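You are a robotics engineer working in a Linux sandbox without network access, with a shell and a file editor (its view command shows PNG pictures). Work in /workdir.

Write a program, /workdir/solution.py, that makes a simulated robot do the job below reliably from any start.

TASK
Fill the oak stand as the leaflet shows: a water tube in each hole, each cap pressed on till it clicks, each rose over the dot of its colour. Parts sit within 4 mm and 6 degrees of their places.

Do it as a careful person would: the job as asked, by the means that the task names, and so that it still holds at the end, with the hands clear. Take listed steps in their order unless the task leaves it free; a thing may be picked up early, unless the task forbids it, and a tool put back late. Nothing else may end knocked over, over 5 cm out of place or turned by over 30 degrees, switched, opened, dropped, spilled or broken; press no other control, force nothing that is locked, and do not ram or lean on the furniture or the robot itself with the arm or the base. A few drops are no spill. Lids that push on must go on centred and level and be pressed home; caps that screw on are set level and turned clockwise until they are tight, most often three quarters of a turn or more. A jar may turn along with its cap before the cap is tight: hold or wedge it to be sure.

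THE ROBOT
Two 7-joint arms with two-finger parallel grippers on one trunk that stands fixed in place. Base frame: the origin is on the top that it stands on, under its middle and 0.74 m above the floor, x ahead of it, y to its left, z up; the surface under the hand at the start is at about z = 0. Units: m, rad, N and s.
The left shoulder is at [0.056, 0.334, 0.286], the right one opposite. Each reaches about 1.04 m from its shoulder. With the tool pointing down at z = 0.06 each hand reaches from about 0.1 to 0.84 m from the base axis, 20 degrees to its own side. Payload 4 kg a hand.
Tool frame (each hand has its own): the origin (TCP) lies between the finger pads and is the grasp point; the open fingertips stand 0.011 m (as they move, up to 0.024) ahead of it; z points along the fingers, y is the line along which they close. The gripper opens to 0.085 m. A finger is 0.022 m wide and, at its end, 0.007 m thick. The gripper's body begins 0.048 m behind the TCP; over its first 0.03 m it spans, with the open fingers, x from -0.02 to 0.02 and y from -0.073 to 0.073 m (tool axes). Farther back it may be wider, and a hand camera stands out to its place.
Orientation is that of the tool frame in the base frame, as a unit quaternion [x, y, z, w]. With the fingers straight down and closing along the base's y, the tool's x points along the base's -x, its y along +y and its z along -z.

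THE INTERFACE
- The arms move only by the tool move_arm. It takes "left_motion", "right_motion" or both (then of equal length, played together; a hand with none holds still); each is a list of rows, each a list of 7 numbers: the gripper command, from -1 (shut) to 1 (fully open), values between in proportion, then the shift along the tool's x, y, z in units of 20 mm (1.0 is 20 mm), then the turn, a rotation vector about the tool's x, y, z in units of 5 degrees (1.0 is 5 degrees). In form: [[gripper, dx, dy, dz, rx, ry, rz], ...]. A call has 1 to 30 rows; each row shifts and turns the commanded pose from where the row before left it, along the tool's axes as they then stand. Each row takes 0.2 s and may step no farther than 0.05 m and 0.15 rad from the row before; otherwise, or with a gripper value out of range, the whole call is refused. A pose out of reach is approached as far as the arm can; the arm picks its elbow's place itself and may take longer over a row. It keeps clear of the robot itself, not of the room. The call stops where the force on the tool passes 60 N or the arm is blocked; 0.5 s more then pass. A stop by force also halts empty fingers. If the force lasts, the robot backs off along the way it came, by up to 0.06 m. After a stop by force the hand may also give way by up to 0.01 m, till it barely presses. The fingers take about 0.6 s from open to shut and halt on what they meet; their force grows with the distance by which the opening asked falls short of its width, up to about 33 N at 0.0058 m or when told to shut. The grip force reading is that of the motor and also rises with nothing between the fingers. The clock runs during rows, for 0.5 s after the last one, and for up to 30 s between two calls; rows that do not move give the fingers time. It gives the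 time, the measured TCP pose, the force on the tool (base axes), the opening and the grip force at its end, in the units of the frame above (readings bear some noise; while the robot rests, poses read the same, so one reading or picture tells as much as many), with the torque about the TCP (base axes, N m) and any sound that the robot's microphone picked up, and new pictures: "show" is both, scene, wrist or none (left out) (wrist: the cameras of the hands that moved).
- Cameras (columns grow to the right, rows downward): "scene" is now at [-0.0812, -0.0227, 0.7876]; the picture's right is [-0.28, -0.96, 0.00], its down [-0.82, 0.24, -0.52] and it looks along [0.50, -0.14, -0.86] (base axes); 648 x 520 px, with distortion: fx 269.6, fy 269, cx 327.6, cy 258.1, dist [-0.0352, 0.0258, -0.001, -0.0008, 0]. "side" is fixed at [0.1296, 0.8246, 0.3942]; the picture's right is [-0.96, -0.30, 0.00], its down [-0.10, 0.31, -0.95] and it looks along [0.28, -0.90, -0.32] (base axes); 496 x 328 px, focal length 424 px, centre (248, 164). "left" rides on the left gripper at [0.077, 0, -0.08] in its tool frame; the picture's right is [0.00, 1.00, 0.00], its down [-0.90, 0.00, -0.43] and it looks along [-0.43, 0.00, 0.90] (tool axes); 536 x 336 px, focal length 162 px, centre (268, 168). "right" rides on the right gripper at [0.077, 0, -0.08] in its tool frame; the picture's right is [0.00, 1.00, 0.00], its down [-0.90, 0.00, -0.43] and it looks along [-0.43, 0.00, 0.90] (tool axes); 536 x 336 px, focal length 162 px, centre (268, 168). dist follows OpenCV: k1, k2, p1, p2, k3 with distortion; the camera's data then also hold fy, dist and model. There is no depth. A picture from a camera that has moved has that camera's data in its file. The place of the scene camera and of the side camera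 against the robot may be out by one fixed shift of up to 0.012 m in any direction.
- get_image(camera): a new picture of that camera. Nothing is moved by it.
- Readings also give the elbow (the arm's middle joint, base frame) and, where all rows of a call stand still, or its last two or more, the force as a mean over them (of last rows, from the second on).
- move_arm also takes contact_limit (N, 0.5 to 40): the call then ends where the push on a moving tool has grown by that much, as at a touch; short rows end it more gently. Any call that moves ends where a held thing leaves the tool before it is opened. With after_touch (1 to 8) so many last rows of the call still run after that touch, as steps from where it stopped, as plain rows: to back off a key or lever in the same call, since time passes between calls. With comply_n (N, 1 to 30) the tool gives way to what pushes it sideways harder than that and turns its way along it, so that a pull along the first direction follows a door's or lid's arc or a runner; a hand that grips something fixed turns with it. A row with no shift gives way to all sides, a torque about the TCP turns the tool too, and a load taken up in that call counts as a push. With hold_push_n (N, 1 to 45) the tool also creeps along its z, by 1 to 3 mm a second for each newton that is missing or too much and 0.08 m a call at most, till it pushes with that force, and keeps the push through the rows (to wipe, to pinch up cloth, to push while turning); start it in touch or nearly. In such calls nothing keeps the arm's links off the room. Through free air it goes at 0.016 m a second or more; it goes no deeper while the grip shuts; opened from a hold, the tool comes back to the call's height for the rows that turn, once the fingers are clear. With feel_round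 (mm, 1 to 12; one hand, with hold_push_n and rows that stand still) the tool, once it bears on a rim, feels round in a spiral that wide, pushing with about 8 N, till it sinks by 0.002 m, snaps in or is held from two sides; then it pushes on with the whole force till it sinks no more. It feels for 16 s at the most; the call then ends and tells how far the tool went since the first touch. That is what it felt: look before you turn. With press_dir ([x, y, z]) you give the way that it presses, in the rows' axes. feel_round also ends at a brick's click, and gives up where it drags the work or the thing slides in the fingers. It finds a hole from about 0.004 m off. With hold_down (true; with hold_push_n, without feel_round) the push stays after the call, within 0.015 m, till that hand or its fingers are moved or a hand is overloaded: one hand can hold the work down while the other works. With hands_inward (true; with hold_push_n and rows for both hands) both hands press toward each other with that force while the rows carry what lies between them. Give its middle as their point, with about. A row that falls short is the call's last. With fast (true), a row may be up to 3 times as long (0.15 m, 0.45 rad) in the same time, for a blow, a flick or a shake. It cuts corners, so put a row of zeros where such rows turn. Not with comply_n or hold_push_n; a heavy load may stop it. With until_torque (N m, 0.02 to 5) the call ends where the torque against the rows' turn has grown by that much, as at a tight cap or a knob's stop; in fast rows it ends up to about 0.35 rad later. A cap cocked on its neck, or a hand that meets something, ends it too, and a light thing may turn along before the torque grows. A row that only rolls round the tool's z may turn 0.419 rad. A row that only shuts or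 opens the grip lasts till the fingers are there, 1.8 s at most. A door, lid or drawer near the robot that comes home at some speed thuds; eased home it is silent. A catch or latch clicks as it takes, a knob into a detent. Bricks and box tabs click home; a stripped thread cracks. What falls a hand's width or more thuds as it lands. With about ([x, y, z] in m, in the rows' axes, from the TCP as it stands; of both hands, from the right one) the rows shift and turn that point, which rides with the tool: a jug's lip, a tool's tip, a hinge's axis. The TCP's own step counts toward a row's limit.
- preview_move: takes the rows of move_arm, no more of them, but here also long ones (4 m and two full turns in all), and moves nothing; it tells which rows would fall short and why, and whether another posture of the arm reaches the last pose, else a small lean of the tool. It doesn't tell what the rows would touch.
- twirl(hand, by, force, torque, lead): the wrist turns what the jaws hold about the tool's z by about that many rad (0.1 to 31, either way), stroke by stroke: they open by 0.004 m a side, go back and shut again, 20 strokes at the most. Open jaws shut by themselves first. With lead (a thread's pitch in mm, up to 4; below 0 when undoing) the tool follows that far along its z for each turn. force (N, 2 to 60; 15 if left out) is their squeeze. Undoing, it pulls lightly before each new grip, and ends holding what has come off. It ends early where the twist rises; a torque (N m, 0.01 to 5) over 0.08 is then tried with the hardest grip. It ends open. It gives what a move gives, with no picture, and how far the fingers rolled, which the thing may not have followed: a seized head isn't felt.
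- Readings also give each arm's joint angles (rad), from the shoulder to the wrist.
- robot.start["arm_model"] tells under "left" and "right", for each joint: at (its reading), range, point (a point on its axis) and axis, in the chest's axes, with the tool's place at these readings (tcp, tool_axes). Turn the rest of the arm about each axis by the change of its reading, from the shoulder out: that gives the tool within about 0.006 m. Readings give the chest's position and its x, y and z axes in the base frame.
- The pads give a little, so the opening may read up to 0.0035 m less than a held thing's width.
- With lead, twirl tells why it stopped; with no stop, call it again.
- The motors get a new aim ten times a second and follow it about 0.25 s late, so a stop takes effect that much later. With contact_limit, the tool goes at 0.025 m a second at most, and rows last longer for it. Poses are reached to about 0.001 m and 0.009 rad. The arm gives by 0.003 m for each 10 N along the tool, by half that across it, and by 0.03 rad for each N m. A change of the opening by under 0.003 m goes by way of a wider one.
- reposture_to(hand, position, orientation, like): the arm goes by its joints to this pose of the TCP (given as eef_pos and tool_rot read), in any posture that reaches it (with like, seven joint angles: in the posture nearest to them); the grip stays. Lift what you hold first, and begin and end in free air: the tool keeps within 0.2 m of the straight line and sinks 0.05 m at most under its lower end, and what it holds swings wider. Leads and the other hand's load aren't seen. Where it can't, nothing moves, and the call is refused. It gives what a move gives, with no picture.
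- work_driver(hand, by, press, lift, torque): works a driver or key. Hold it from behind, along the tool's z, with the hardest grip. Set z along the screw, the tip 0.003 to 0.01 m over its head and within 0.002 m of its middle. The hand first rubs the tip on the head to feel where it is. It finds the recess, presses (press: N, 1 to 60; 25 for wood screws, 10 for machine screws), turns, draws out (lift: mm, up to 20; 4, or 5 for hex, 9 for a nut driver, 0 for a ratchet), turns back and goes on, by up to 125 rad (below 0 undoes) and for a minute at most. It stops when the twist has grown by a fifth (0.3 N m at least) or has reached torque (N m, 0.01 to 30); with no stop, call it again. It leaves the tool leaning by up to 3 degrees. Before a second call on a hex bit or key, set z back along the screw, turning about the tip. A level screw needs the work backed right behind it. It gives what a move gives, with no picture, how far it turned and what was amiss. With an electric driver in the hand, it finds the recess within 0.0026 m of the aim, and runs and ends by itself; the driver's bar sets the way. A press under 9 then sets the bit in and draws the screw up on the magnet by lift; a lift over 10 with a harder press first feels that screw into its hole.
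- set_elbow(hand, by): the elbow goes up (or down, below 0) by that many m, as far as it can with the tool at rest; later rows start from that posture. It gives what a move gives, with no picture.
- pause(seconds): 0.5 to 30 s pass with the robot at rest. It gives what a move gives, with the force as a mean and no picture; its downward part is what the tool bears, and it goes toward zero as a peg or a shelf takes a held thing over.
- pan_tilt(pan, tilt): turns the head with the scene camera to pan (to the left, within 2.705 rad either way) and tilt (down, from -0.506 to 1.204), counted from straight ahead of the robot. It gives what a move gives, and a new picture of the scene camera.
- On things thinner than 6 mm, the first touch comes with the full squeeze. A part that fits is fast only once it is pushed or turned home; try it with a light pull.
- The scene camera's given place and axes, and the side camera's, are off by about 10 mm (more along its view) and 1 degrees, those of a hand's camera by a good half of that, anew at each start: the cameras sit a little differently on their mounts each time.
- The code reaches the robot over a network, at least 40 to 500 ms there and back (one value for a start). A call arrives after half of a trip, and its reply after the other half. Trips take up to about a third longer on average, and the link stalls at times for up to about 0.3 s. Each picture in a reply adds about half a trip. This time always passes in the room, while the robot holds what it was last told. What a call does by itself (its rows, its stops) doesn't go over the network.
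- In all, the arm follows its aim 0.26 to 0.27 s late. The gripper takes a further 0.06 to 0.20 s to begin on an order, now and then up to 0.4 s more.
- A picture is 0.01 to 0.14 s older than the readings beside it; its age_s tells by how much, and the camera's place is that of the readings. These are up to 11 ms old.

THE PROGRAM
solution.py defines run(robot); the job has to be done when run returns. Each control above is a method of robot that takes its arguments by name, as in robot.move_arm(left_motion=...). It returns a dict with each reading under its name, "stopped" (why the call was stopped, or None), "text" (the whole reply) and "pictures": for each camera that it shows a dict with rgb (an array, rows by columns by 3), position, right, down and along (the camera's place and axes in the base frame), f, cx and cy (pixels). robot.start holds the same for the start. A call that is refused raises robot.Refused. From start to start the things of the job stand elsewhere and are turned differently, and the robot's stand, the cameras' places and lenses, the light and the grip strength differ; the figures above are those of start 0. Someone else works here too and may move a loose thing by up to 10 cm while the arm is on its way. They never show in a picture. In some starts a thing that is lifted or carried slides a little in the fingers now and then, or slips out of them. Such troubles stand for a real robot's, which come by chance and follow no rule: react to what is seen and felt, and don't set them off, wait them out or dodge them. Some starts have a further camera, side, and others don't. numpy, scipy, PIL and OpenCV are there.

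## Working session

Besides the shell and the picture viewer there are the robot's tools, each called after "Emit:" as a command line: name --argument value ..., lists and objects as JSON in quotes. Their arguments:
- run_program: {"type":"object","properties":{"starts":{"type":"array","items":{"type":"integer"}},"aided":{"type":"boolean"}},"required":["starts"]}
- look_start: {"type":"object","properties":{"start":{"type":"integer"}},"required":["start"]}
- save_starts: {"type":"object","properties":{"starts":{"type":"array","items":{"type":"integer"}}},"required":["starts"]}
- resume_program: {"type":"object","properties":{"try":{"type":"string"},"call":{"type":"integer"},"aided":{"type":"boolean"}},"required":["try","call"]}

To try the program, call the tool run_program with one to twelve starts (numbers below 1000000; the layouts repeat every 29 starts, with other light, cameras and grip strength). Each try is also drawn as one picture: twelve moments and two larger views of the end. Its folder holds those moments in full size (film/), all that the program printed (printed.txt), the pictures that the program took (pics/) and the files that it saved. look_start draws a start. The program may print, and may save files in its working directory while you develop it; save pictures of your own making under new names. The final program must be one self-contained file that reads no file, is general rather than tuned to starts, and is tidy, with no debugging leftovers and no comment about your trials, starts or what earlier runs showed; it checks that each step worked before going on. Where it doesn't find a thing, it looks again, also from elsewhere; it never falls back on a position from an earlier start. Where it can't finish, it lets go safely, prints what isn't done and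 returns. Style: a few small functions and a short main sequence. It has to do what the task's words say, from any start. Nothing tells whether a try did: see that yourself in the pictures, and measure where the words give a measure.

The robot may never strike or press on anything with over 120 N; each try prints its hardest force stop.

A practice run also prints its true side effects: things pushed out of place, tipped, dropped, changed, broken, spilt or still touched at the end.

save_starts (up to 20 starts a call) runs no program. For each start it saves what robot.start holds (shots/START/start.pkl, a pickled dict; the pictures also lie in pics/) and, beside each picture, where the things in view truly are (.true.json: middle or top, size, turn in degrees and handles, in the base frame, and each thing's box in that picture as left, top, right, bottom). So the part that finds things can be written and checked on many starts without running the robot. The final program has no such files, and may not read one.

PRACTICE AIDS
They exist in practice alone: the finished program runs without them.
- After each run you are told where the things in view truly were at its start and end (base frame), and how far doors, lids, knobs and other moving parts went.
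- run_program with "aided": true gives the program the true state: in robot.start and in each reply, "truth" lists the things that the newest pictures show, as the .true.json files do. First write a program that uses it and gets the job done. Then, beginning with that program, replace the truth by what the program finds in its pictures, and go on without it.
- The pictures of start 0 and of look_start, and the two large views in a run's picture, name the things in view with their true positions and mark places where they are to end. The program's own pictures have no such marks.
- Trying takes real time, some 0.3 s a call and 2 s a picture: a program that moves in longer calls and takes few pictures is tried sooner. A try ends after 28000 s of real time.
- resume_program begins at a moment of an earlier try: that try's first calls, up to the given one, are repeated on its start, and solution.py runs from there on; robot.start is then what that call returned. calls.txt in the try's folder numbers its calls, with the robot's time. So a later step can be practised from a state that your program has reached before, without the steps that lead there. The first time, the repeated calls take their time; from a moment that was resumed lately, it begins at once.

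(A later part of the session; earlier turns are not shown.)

```bash
cd /workdir; ls; wc -l main.py old/main_045.py; diff old/main_045.py main.py
```

```text
body.py
calls.py
chan_cap.pkl
chan_rose.pkl
chan_tube.pkl
core.py
dev.py
drop.py
e1.py
e10.py
e11.py
e2.py
e3.py
e4.py
e5.py
e6.py
e7.py
e8.py
e9.py
ed.py
f1.txt
f2.txt
feas.py
feas2.py
fit.py
glog.py
hard.py
lay.pkl
lay.py
lean.py
load.py
main.py
mk.py
o.sh
off.py
offs.py
old
pics
r1.py
runs
s.sh
shots
solution.py
sq.py
start0
survey.py
t1.py
t_a.py
t_b.py
t_c.py
t_c2.py
t_cal.py
t_cal2.py
t_chan.py
t_d.pkl
t_d.py
t_e.py
t_end.py
t_end2.py
t_f.py
t_h.py
t_meas.py
t_r.py
t_seat.py
t_stock.py
t_w.py
t_x.py
t_y.py
t_z.py
tile.py
tr.py
truth.py
v
w_cap.pkl
w_rose.pkl
w_tube.pkl
x1.py
x2.py
x3.py
x4.py
  1313 main.py
  1257 old/main_045.py
  2570 total
28c28
< #   push, beyond: the force that ends the way in, and how far past its seat that aims
---
> #   push, beyond, pace: the force that ends the way in, how far past its seat that aims, and its steps
30c30
< Kind = namedtuple('Kind', 'name profile bulk marks lies grip depth opening tilts entry seat push beyond apart')
---
> Kind = namedtuple('Kind', 'name profile bulk marks lies grip depth opening tilts entry seat push beyond pace apart')
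36c36
<             push=7, beyond=0, apart=100)
---
>             push=7, beyond=0, pace=0.005, apart=100)
43c43
<            push=3, beyond=0.006, apart=155)
---
>            push=3, beyond=0.006, pace=0.005, apart=155)
53c53
<             push=3, beyond=-0.003, apart=90)
---
>             push=3, beyond=-0.003, pace=0.002, apart=90)
157a158,163
> def close_boxes(kind, part):
>     if kind is not ROSE:
>         return [box_round(kind, part)]
>     return [(part @ pose(Z * 0.075), (0.008, 0.008, 0.15)), (part @ pose(Z * kind.grip), (0.036, 0.036, 0.04))]
> 
> 
690c696
<         loose = [box_round(kind, part) for kind, part, _ in self.loose]
---
>         loose = [box for kind, part, _ in self.loose for box in close_boxes(kind, part)]
738a745,757
> def calibrate(cell, views):
>     """Finds the stand's exact place and the errors of the hands' cameras; False if the views do not bear it out."""
>     cameras = [arm.camera for arm in cell.arms]
>     stand, shares = fit(corners(STAND) - Z * STAND[2] / 2, cell.stand, views, (0.02, 0.02, 0, 0, 0, 0.1), (-1e-4, 1),
>                         channel='wood', reaches=(12, 8, 5, 3, 2, 2), contrast=12, votes=500, cameras=cameras)
>     if np.median(shares) > 0.5:
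>         cell.stand = stand
>         return True
>     for camera in cameras:
>         camera.mount = camera.given
>     return False
> 
> 
740,748c759,767
<     """Finds the stand, the errors of the hands' cameras, the dots' colours and the loose things."""
<     wide = overviews(cell)
<     cell.stand, _ = max((spot_stand(view, cell.stand) for view in wide), key=lambda found: found[1])
<     take_stock(cell, wide)
<     views = wide + stand_views(cell)
<     cell.stand, shares = fit(corners(STAND) - Z * STAND[2] / 2, cell.stand, views, (0.02, 0.02, 0, 0, 0, 0.1),
<                              (-1e-4, 1), channel='wood', reaches=(12, 8, 5, 3, 2, 2), contrast=12, votes=500,
<                              cameras=[arm.camera for arm in cell.arms])
<     if np.median(shares) < 0.5:
---
>     """Finds the stand, the dots' colours and the loose things; if need be it looks again from other places."""
>     for cell.attempt in range(3):
>         wide, near = overviews(cell), None if cell.attempt else cell.stand
>         cell.stand, _ = max((spot_stand(view, near) for view in wide), key=lambda found: found[1])
>         take_stock(cell, wide)
>         views = wide + stand_views(cell)
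>         if calibrate(cell, views):
>             break
>     else:
750c769
<     cell.dots = np.array([dot_hue(cell.seat(TUBE, hole), views) for hole in range(5)])
---
>     cell.attempt, cell.dots = 0, np.array([dot_hue(cell.seat(TUBE, hole), views) for hole in range(5)])
812a832,845
> def may_have_fallen(cell, kind, part):
>     """Whether the part is a rose that cannot be trusted to lie on its rest."""
>     return kind is ROSE and (cell.attempt > 0 or abs(angle(part[:3, 2], Z) - kind.lies[0][1]) > 1)
> 
> 
> def side_view(cell, point, sides):
>     """A list of one picture of the point from about one of these sides; empty if no hand gets there."""
>     for arm in sorted(cell.arms, key=lambda arm: -arm.sign * point[1]):
>         arm.other.park()
>         if watch(arm, point, sides, 40, 35):
>             return [arm.look(cell.screens())]
>     return []
> 
> 
814,816c847,850
<     """The pose of a loose part from one or two close views; a Setback if it is not there."""
<     on_rest = kind is ROSE and abs(angle(part[:3, 2], Z) - kind.lies[0][1]) < 1 and cell.attempt < 2
<     deep = angle(*(views[k].pose[:3, 3] - middle(kind, part) for k in (0, -1))) > 15 and not on_rest
---
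>     """The pose of a loose part from close views; a Setback if it is not there."""
>     deep = float(angle(*(views[k].pose[:3, 3] - middle(kind, part) for k in (0, -1))) > 15)
>     if kind is ROSE:
>         deep *= 2.5 * may_have_fallen(cell, kind, part)
846,852c880,884
<     for arm in sorted(cell.arms, key=lambda arm: -arm.sign * tube[1, 3]):
<         arm.other.park()
<         if watch(arm, put(tube, Z * TUBE.grip), [bearing(tube[:3, 2])], 40, 35):
<             view = arm.look(cell.screens())
<             end = look_again(cell, TUBE, tube, [view]) @ pose(Z * 0.08)
<             return hollowness(view, end, 0.004, np.outer(np.arange(-0.06, -0.02, 0.005), Z))
<     return 2.2
---
>     views = side_view(cell, put(tube, Z * TUBE.grip), [bearing(tube[:3, 2])])
>     if not views:
>         return 2.2
>     end = look_again(cell, TUBE, tube, views) @ pose(Z * 0.08)
>     return hollowness(views[0], end, 0.004, np.outer(np.arange(-0.06, -0.02, 0.005), Z))
887,899c919,941
< def close_on(arm, kind, hole):
<     """Grips hard, but a rose's head only in one stroke to a little under its width, which goes with its colour."""
<     cell = arm.cell
<     if kind is not ROSE:
<         arm.set_opening(0)
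<         cell.strength = arm.read('grip_force') if holding(arm, kind) else cell.strength
<         return
<     width = HEAD_WIDTHS[min(HEAD_WIDTHS, key=lambda colour: norm(cell.dots[hole] - colour))]
<     for less in (0, 0.0015, 0.003):
<         arm.set_opening(kind.opening)
<         arm.set_opening(width - less - 0.0058 * ROSE_SQUEEZE / cell.strength)
<         if arm.read('grip_force') > ROSE_SQUEEZE / 2:
<             break
---
> def close_on(arm, kind, hole, careful=False):
>     """Grips hard, but a rose only lightly; True if the part is then held."""
>     if kind is ROSE:
>         return close_on_head(arm, arm.cell.dots[hole], careful)
>     arm.set_opening(0)
>     if holding(arm, kind):
>         arm.cell.strength = arm.read('grip_force')
>     return holding(arm, kind)
> 
> 
> def close_on_head(arm, colour, careful):
>     """Closes to a little under the width that goes with a rose's colour; if careful, in strokes from wider than it."""
>     give = 0.0058 / arm.cell.strength
>     usual = HEAD_WIDTHS[min(HEAD_WIDTHS, key=lambda known: norm(colour - known))] - ROSE_SQUEEZE * give
>     width = usual + 0.007 * careful
>     while width > usual - 0.002:
>         arm.set_opening(ROSE.opening)
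>         arm.set_opening(width)
>         missing = ROSE_SQUEEZE - arm.read('grip_force')
>         if missing < 4:
>             return True
>         width -= missing * give
>     return False
910a953,955
>     views = []
>     if may_have_fallen(cell, kind, part):
>         views += side_view(cell, middle(kind, part), bearing(part[:3, 2]) + np.array([-90, 90]))
912c957
<     views = [arm.look(cell.screens())]
---
>     views.append(arm.look(cell.screens()))
929a975,981
> def descend(arm, kind, height):
>     """Goes down gently, and backs off a little at a touch; False if that leaves the hand too high."""
>     if not arm.shift(Z * (height - arm.pose[2, 3]), kind.pace, contact_limit=4):
>         arm.shift(Z * 0.002)
>     return arm.pose[2, 3] - height < 0.007
> 
> 
933,938c985,993
<     if not arm.shift(Z * (hand[2, 3] - arm.pose[2, 3]), 0.005, contact_limit=4):
<         blocked = arm.pose[2, 3] - hand[2, 3] > 0.005
<         arm.shift(Z * (0.05 if blocked else 0.002))
<         if blocked:
<             raise Cramped(kind, part)
<     close_on(arm, kind, hole)
---
>     if not descend(arm, kind, hand[2, 3]):
>         arm.shift(Z * 0.05)
>         raise Cramped(kind, part)
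>     held = close_on(arm, kind, hole, may_have_fallen(arm.cell, kind, part))
>     if kind is ROSE and not held:  # it may lie lower than it looked
>         arm.set_opening(kind.opening)
>         descend(arm, kind, hand[2, 3] - 0.008)
>         part = pose(Z * (arm.pose[2, 3] - hand[2, 3])) @ part
>         held = close_on(arm, kind, hole, careful=True)
941c996
<     if not holding(arm, kind):
---
>     if not held:
971c1026
<             if not arm.shift(-Z * 0.038, 0.004, contact_limit=3):
---
>             if not arm.shift(-Z * 0.038, kind.pace * 0.8, contact_limit=3):
989c1044
<     arm.shift(-Z * arm.pose[2, 3], 0.005, contact_limit=3)
---
>     arm.shift(-Z * arm.pose[2, 3], kind.pace, contact_limit=3)
1100c1155
<     arm.shift(down * (left_to_go() + kind.beyond), 0.005, contact_limit=kind.push)
---
>     arm.shift(down * (left_to_go() + kind.beyond), kind.pace, contact_limit=kind.push)
1214c1269
<     except Setback as setback:
---
>     except (Setback, cell.robot.Refused) as setback:
1251c1306
<     except Setback as setback:
---
>     except (Setback, robot.Refused) as setback:
1253a1309
>         let_go(arm)
```

```bash
cd /workdir; sed -n 1,420p main.py
```

```text
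"""Fill the rose stand: a water tube in each hole, a cap on each tube, each rose over the dot of its colour."""
from collections import namedtuple
from itertools import islice, product

import cv2
import numpy as np
from scipy import ndimage
from scipy.optimize import least_squares
from scipy.spatial.transform import Rotation

X, Y, Z = np.eye(3)
inv, norm = np.linalg.inv, np.linalg.norm

STAND, PITCH, HOLE_DEPTH = np.array([0.06, 0.36, 0.052]), 0.072, 0.04
FINGER_ROW = 195  # the open fingers fill a hand camera's picture from this row down
HOVER = 0.045  # a carried part is measured this far above where it enters
LEEWAY = 0.008  # the fingers open this much wider to let go than to grip
ROSE_SQUEEZE = 10  # N; twice as much crushes a rose
HEAD_WIDTHS = {(0, 0, 0): 0.0406, (0.5, 0.3, -0.8): 0.0384, (0.8, -0.3, -0.5): 0.0378, (0, -0.7, 0.7): 0.0338}  # by hue

# A part's frame has its origin at the lower end and z along its axis.
#   profile, bulk: (radius, z) of the outline that is measured, and of all of it
#   marks: (x, y, z, least and most half width of the green there; below zero: distance from any green)
#   lies: (height of the first mark, lean in degrees, z up to which it is covered) of the ways it can lie
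#   grip, depth: z at which it is held, and from there back to the tool's origin
#   opening, tilts: of the fingers before the grip, and of the hand against the axis
#   entry, seat: height over the hole's floor of the opening that takes it, and of its lower end when in place
#   push, beyond, pace: the force that ends the way in, how far past its seat that aims, and its steps
#   apart: angle between the two cameras that measure it in the hand
Kind = namedtuple('Kind', 'name profile bulk marks lies grip depth opening tilts entry seat push beyond pace apart')
TUBE = Kind(name='tube', profile=[(0.0055, 0), (0.0085, 0.007), (0.0085, 0.08)], bulk=[(0.0085, 0), (0.0085, 0.08)],
            marks=np.array([(0, 0, z, 0.006, 0.0105) for z in (0.055, 0.007, 0.012, 0.022, 0.032, 0.04, 0.048, 0.063,
                                                               0.07, 0.074)]),
            lies=[(0.06, 0, 0.027), (0.0085, 90, -1)], grip=0.07, depth=0.012, opening=0.04,
            tilts=(0, 15, -15, 30, -30, -45, -60, 60, 90), entry=HOLE_DEPTH, seat=0,
            push=7, beyond=0, pace=0.005, apart=100)
CAP = Kind(name='cap', profile=[(0.012, 0), (0.012, 0.012), (0.011, 0.013)], bulk=[(0.012, 0), (0.012, 0.013)],
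           marks=np.array([(0, 0, 0.0065, 0.007, 0.014)] * 3
                          + [(0.028 * np.cos(a), 0.028 * np.sin(a), 0.0065, -1, -0.002)
                             for a in np.arange(8) * np.pi / 4]),
           lies=[(0.008, 0, -1), (0.037, 0, -1), (0.06, 0, -1)], grip=0.0065, depth=0.016, opening=0.04,
           tilts=(0, 7, -7, 15, -15, 30, -30, 45, -45, 60), entry=0.08, seat=0.071,
           push=3, beyond=0.006, pace=0.005, apart=155)
ROSE = Kind(name='rose', profile=[(0.0015, 0), (0.0027, 0.002), (0.0027, 0.1)],
            bulk=[(0.004, 0), (0.018, 0.11), (0.018, 0.19)],
            marks=np.array([(0, 0, z, 0.0003, 0.0045) for z in (0.05, 0.004, 0.012, 0.025, 0.037, 0.062, 0.075, 0.087)]
                           + [(0, 0, z, 0.001, 1) for z in (0.12, 0.132, 0.138, 0.144)]
                           + [(0, 0, z, -1, -0.003) for z in (-0.007, -0.012, 0.175)]
                           + [(0, y, z, -1, -0.003) for y in (-0.011, 0.011) for z in (0.02, 0.035)]),
            lies=[(0.029, 93.5, -1), (0.01, 84, -1), (0.02, 72, -1), (0.05, 104, -1), (0.07, 114, -1)],
            grip=0.168, depth=0.011, opening=0.052,
            tilts=(-90, -105, -75), entry=0.084, seat=0.002,
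            push=3, beyond=-0.003, pace=0.002, apart=90)
ASKEW_CAP = CAP._replace(tilts=(-30, -45, 45, 60))
STEPS = (TUBE, CAP, ROSE)


class Setback(Exception):
    """A step did not work out."""


class Cramped(Setback):
    """The hand has no room at a loose part."""

    def __init__(self, kind, part):
        super().__init__(f'there is no room at the {kind.name}')
        self.part = part


# ---------------------------------------------------------------- geometry

def unit(v):
    return v / norm(v, axis=-1, keepdims=True)


def pose(position=(0, 0, 0), turn=(0, 0, 0)):
    T = np.eye(4)
    T[:3, :3], T[:3, 3] = Rotation.from_rotvec(turn).as_matrix(), position
    return T


def turn_of(T):
    return Rotation.from_matrix(T[:3, :3]).as_rotvec()


def put(T, points):
    return np.asarray(points) @ T[:3, :3].T + T[:3, 3]


def heading(degrees):
    return np.array([np.cos(np.radians(degrees)), np.sin(np.radians(degrees)), 0])


def bearing(v):
    return np.degrees(np.arctan2(v[1], v[0]))


def wrap(degrees):
    return (degrees + 180) % 360 - 180


def angle(a, b):
    return np.degrees(np.arccos(np.clip(unit(a) @ unit(b), -1, 1)))


def axis_pose(foot, axis):
    """A frame with z along the axis and y level."""
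    return pose(foot, Z * np.radians(bearing(axis))) @ pose(turn=Y * np.radians(angle(axis, Z)))


def hand_pose(position, yaw=0., tilt=0.):
    """Fingers down, camera towards the robot at yaw 0; a positive tilt points the fingers to the camera's side."""
    return pose(position, Z * np.radians(yaw)) @ pose(turn=Y * np.radians(180 + tilt))


def swing_and_roll(A, B):
    """The turn that brings A's z onto B's, and the roll about z that is then left."""
    swing = Rotation.align_vectors([B[:3, 2]], [A[:3, 2]])[0].as_rotvec()
    return swing, turn_of(inv(pose(turn=swing) @ A) @ B)[2]


def aligned(part, target):
    """The part moved onto the target's origin and axis, with no roll."""
    return target @ pose(turn=-Z * swing_and_roll(part, target)[1])


def between(A, B, step=0.045, long_way=False, bow=0.):
    """Poses along the line from A to B, bowed forward by so much, rolling the short or the long way round."""
    swing, roll = swing_and_roll(A, B)
    roll -= long_way * np.copysign(2 * np.pi, roll)
    shift = B[:3, 3] - A[:3, 3]
    count = int(max((norm(shift) + np.pi * bow) / step, np.hypot(norm(swing), roll) / 0.14)) + 1
    return [pose(A[:3, 3] + shift * s + X * bow * np.sin(np.pi * s), swing * s) @ pose(-A[:3, 3]) @ A
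            @ pose(turn=Z * roll * s) for s in np.arange(1, count + 1) / count]


def middle(kind, part):
    return put(part, Z * kind.bulk[-1][1] / 2)


def end_for_end(kind, part):
    return part @ pose(Z * kind.bulk[-1][1], Y * np.pi)


def corners(size):
    return np.array(list(product((-0.5, 0.5), repeat=3))) * size


def lathe(profile):
    return np.array([radius * heading(a) + height * Z for radius, height in profile for a in range(0, 360, 10)])


def box_round(kind, part, margin=0.):
    radius, length = np.max(kind.bulk, axis=0) + margin
    return part @ pose(Z * length / 2), (2 * radius, 2 * radius, length)


def close_boxes(kind, part):
    if kind is not ROSE:
        return [box_round(kind, part)]
    return [(part @ pose(Z * 0.075), (0.008, 0.008, 0.15)), (part @ pose(Z * kind.grip), (0.036, 0.036, 0.04))]


def box_distance(boxes, points):
    """Distance from each point to the nearest of the boxes (pose, size); below zero inside."""
    out = np.full(np.shape(points)[:-1], np.inf)
    for T, size in boxes:
        beyond = abs(put(inv(T), points)) - np.divide(size, 2)
        out = np.minimum(out, norm(np.maximum(beyond, 0), axis=-1) + np.minimum(beyond.max(-1), 0))
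    return out


def hidden(boxes, eye, points):
    """For each point, whether one of the boxes stands between it and the eye."""
    out = np.zeros(np.shape(points)[:-1], bool)
    for T, size in boxes:
        start = put(inv(T), eye)
        rays = put(inv(T), points) - start + 1e-12
        ends = np.array([(np.multiply(size, side) - start) / rays for side in (-0.5, 0.5)])
        near, far = ends.min(0).max(-1), ends.max(0).min(-1)
        out |= (near < np.minimum(far, 1)) & (far > 0)
    return out


def ground(z, step):
    x, y = np.meshgrid(np.arange(-0.05, 0.8, step), np.arange(-0.7, 0.65, step), indexing='ij')
    return np.dstack([x, y, np.full_like(x, z)])


# ---------------------------------------------------------------- pictures

class Camera:
    """A camera's place on its carrier, the error found in that and its colour cast."""

    def __init__(self, picture, carrier=np.eye(4)):
        axes = np.column_stack([picture['right'], picture['down'], picture['along']])
        self.given = self.mount = inv(carrier) @ pose(picture['position'], Rotation.from_matrix(axes).as_rotvec())
        flat = picture['rgb'].reshape(-1, 3).astype(float)
        grey = flat[(flat.min(1) > 50) & (flat.max(1) < 220) & (np.ptp(flat, axis=1) < 0.22 * flat.max(1))]
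        self.tint = np.median(grey / grey.mean(1, keepdims=True), axis=0)


class View:
    """One picture, with the colour channels that set the things off."""

    def __init__(self, picture, camera, carrier=np.eye(4), screens=()):
        self.camera, self.carrier, self.screens = camera, carrier, screens
        self.f, self.centre = picture['f'], np.array([picture['cx'], picture['cy']]) - 0.5
        self.rgb = r, g, b = (picture['rgb'] / camera.tint).astype(np.float32).transpose(2, 0, 1)
        self.light, self.green, self.wood = (r + g + b) / 3, g - (r + b) / 2, r - b
        self.dark_green = self.green - 0.1 * self.light  # also sets off a part in the hand's shadow
        mask = (g > r) & (cv2.GaussianBlur(g - b - 0.1 * self.light, (3, 3), 0) > 3)
        gaps, _ = ndimage.label(~mask)
        mask |= np.bincount(gaps.ravel())[gaps] < 120
        self.inset = ndimage.distance_transform_edt(mask) - ndimage.distance_transform_edt(~mask) + 0.5 - mask
        self.unclaimed = np.ones_like(self.light)

    @property
    def pose(self):
        return self.carrier @ self.camera.mount

    def depth(self, points):
        return put(inv(self.pose), points)[..., 2]

    def project(self, points):
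        p = put(inv(self.pose), points)
        return p[..., :2] / np.maximum(p[..., 2:], 1e-3) * self.f + self.centre

    def at(self, channel, points):
        return sample(channel, self.project(points))

    def sees(self, points):
        inside = (abs(self.project(points) - self.centre) < self.centre - 3).all(-1)
        return inside & ~hidden(self.screens, self.pose[:3, 3], points)

    def claim(self, points):
        """Marks the pixels of a convex body as accounted for."""
        cv2.fillConvexPoly(self.unclaimed, cv2.convexHull(np.rint(self.project(points)).astype(np.int32)), 0)

    def colour(self, points):
        return np.median([self.at(channel, points) for channel in self.rgb], axis=1)


def sample(channel, pixels):
    return ndimage.map_coordinates(channel, np.moveaxis(pixels[..., ::-1], -1, 0), order=1, cval=np.nan)


def hue(colour):
    """A colour's direction away from grey; short for a pale one."""
    chroma = colour / colour.sum() - 1 / 3
    return chroma / max(norm(chroma), 0.12)


def outline(view, points):
    """Weights that mix a convex body's points into points along its outline, and the outward normals there."""
    pixels = view.project(points)
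    order = cv2.convexHull(pixels.astype(np.float32), returnPoints=False)[:, 0]
    order = np.append(order, order[0])
    sides = np.diff(pixels[order], axis=0)
    run = np.append(0, np.cumsum(norm(sides, axis=1)))
    spots = np.linspace(0, run[-1], int(np.clip(run[-1] / 1.5, 24, 500)), endpoint=False) + 1e-3
    k = np.searchsorted(run, spots) - 1
    share = (spots - run[k]) / (run[k + 1] - run[k])
    mix, rows = np.zeros((len(k), len(points))), np.arange(len(k))
    mix[rows, order[k]], mix[rows, order[k + 1]] = 1 - share, share
    return mix, unit(sides[k][:, ::-1] * [1, -1])


def edges(channel, pixels, normals, reach):
    """Where the channel falls most steeply along each normal, and by how much."""
    t = np.arange(-reach - 1.5, reach + 1.51, 0.25)
    along = normals[:, ::-1] * [1, -1]
    profile = np.mean([sample(channel, (pixels + s * along)[:, None] + t[:, None] * normals[:, None])
                       for s in (-1, 0, 1)], axis=0)
    fall, t = np.nan_to_num(profile[:, :-8] - profile[:, 8:]), t[4:-4]
    k = (fall * (1 - 0.3 * (t / reach) ** 2))[:, 2:-2].argmax(1) + 2
    peak = fall[np.arange(len(k)), k]
    weight = np.clip(fall - peak[:, None] / 2, 0, None) * (abs(t - t[k][:, None]) <= 2) + 1e-9
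    shift = weight @ t / weight.sum(1)
    return pixels + shift[:, None] * normals, peak * (abs(shift) < reach) * np.isfinite(profile).all(1)


def tamed(misses, scale, votes):
    """One view's misses, shrunk so that the large ones count little and all of them no more than so many."""
    return np.sign(misses) * scale * np.sqrt(np.log1p((misses / scale) ** 2) * votes / max(len(misses), votes))


def fit(shape, start, views, slack, shown=(-1, 1), first_try=np.zeros(6), channel='green', reaches=(4, 3, 2, 2),
        contrast=4, votes=30, cameras=()):
    """The pose near start at which a convex shape's outline follows the edges in the views.

    slack is how far it may shift and turn in its own axes, shown the span of its z that is not covered. The errors
    of the cameras listed are found along with it. Also gives for each view the share of the outline that was met.
    """
    slack = np.concatenate([slack, [0.3], *[[0.007] * 3 + [0.012] * 3 for _ in cameras]])
    free, change = slack > 0, np.zeros(len(slack))

    def placed(x):
        change[free] = x * slack[free]
        for camera, error in zip(cameras, change[7:].reshape(-1, 6)):
            camera.mount = camera.given @ pose(error[:3], error[3:])
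        return start @ pose(change[:3], change[3:6])

    def misses(x):
        T, swell = placed(x), np.clip(change[6], -0.8, 0.8)
        return [((view.project(put(T, points)) - found) * normals).sum(1) + swell
                for view, points, normals, found, _ in seen]

    x = np.append(first_try, change[6:])[free] / slack[free]
    for reach in reaches:
        T, seen = placed(x), []
        for view in views:
            mix, normals = outline(view, put(T, shape))
            points = mix @ shape
            found, fall = edges(getattr(view, channel), view.project(put(T, points)), normals, reach)
            wanted = (points[:, 2] > shown[0]) & (points[:, 2] < shown[1]) & view.sees(put(T, points))
            good = wanted & (fall > contrast) & (view.depth(put(T, shape)).min() > 0.01)
            seen.append((view, points[good], normals[good], found[good], max(wanted.sum(), 12)))
        x = least_squares(lambda x: np.concatenate([tamed(miss, reach / 5, votes) for miss in misses(x)] + [x / 2]),
                          x, max_nfev=12).x
    return placed(x), np.array([np.sum(abs(miss) < 1) / item[-1] for miss, item in zip(misses(x), seen)])


def likeness(marks, turns, feet, views, tolerance=0.004):
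    """For each view and pose, how well the green in the picture is as wide as the marks ask, from 0 to 1."""
    points = np.einsum('nij,mj->nmi', turns, marks[:, :3]) + feet[:, None]
    scores = []
    for view in views:
        inset = view.at(view.inset, points) * view.depth(points) / view.f
        miss = np.maximum(marks[:, 3] - inset, inset - marks[:, 4]) / tolerance
        scores.append(1 - np.nan_to_num(np.clip(miss, 0, 1), nan=1).mean(1))
    return np.array(scores)


def search(marks, start, views, spread):
    """The shift and turn of start in its own axes, of about spread at most, that suits the marks best."""
    random, mean, width = np.random.default_rng(0), np.zeros(6), np.array(spread)
    seen = [(view, marks[view.sees(put(start, marks[:, :3]))]) for view in views]
    for tolerance in (0.02, 0.012, 0.008, 0.006, 0.004, 0.004):
        x = mean + width * random.standard_normal((2000, 6))
        turns, feet = start[:3, :3] @ Rotation.from_rotvec(x[:, 3:]).as_matrix(), put(start, x[:, :3])
        score = sum(likeness(some, turns, feet, [view], tolerance)[0] * len(some) for view, some in seen if len(some))
        best = x[np.argsort(0.06 * norm(x / np.maximum(spread, 1e-6), axis=1) ** 2 - score)[:60]]
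        mean, width = best.mean(0), 1.3 * best.std(0)
    return mean


def measure(kind, guess, views, slack, pivot, shown=(-1, 1), channel='green'):
    """A part's pose, allowed slack about the point of its axis at pivot, and how well each view bears it out."""
    start, shape = guess @ pose(Z * pivot), lathe(kind.profile) - Z * pivot
    marks = kind.marks[kind.marks[:, 2] > shown[0]] - [0, 0, pivot, 0, 0]
    rough = search(marks, start, views, slack)
    tries = [(rough, (4, 3, 2, 2)), (rough * (kind is ROSE), (7, 4, 3, 2, 2))]
    found, shares = max((fit(shape, start, views, slack, np.subtract(shown, pivot), first, channel, reaches)
                         for first, reaches in tries), key=lambda result: result[1].sum())
    return found @ pose(-Z * pivot), shares


# ---------------------------------------------------------------- finding things

def spot_stand(view, near=None):
    """The top of the stand, from its row of five dark holes in wood, and how well that fits."""
    step, yaws = 0.002, np.arange(-30, 31)
    grid = ground(STAND[2], step)
    light = np.log(view.at(view.light, grid) + 10)
    radius = np.hypot(*np.mgrid[-12:13, -12:13]) * step
    disc, ring = radius < 0.007, (radius > 0.014) & (radius < 0.022)

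    def mean(image, kernel):
        return cv2.filter2D(np.nan_to_num(image.astype(float)), -1, kernel / kernel.sum())

    holes = np.clip(mean(light, ring) - mean(light, disc), 0, 0.8) * (mean(woodiness(view, grid) > 0.1, ring) > 0.9)
    holes = cv2.dilate(holes, np.ones((3, 3))) + 0.3 * holes
    totals = np.array([sum(np.roll(holes, np.rint(k * PITCH / step * heading(yaw + 90)[:2]).astype(int), (0, 1))
                           for k in range(-2, 3)) for yaw in yaws])
    if near is not None:
        totals *= norm(grid - near[:3, 3], axis=-1) < PITCH / 2
    k, i, j = np.unravel_index(totals.argmax(), totals.shape)
    return pose(grid[i, j], Z * np.radians(yaws[k])), totals.max()


def woodiness(view, grid):
    return np.clip(view.at(view.wood / (view.light + 10), grid), 0, 0.3)


def brightness(view, grid):
    light = np.log(view.at(view.light, grid) + 5)
    return np.clip(light - np.nanmedian(light[grid[..., 0] < 0.45]), -0.6, 0.6)


def darkness(view, grid):
    dark = np.clip(-brightness(view, grid), 0, 1) * (woodiness(view, grid) < 0.1)
    return np.where(view.at(view.inset, grid) > -1, np.nan, dark * (grid[..., 0] > 0.08))


def spot_box(views, feature, z, size, yaws, open_back=False):
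    """The place of the rectangle at height z that stands out most from its border in a feature."""
    step = 0.004
    grid = ground(z, step)
    maps = np.array([np.where(view.project(grid)[..., 1] < FINGER_ROW, feature(view, grid), np.nan) for view in views])
    picture = np.nansum(maps, axis=0) / np.maximum(np.isfinite(maps).sum(0), 1)
    offsets = np.dstack(np.mgrid[-65:66, -65:66]) * step
    scores = []
    for yaw in yaws:
        x, y = offsets @ heading(yaw)[:2], offsets @ heading(yaw + 90)[:2]
        over_x, over_y = abs(x) - size[0] / 2, abs(y) - size[1] / 2
        inside = (over_x < 0) & (over_y < 0)
        borders = [(over_y < 0) & (over_x > 0) & (over_x < 0.02) & ~(open_back & (x > 0)),
                   (over_x < 0) & (over_y > 0) & (over_y < 0.04)]
        scores.append(cv2.filter2D(picture, -1, inside / inside.sum() - sum(b / b.sum() for b in borders) / 2))
    k, i, j = np.unravel_index(np.argmax(scores), np.shape(scores))
    return pose(grid[i, j] * [1, 1, 0], Z * np.radians(yaws[k]))


def spot_furniture(views):
    """Boxes round the tube block, the stem rest and the leaflet, which leans back from its lower edge."""
    block = spot_box(views, darkness, 0.03, (0.12, 0.16), range(-90, 90, 5))
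    rest = spot_box(views, woodiness, 0.006, (0.175, 0.376), range(-90, 90, 3))
    edge = spot_box(views, brightness, 0, (0.02, 0.42), range(-30, 31, 2), True) @ pose(-X * 0.012)
    return [(block, (0.11, 0.156, 0.06)), (rest, (0.18, 0.38, 0.018)),
```

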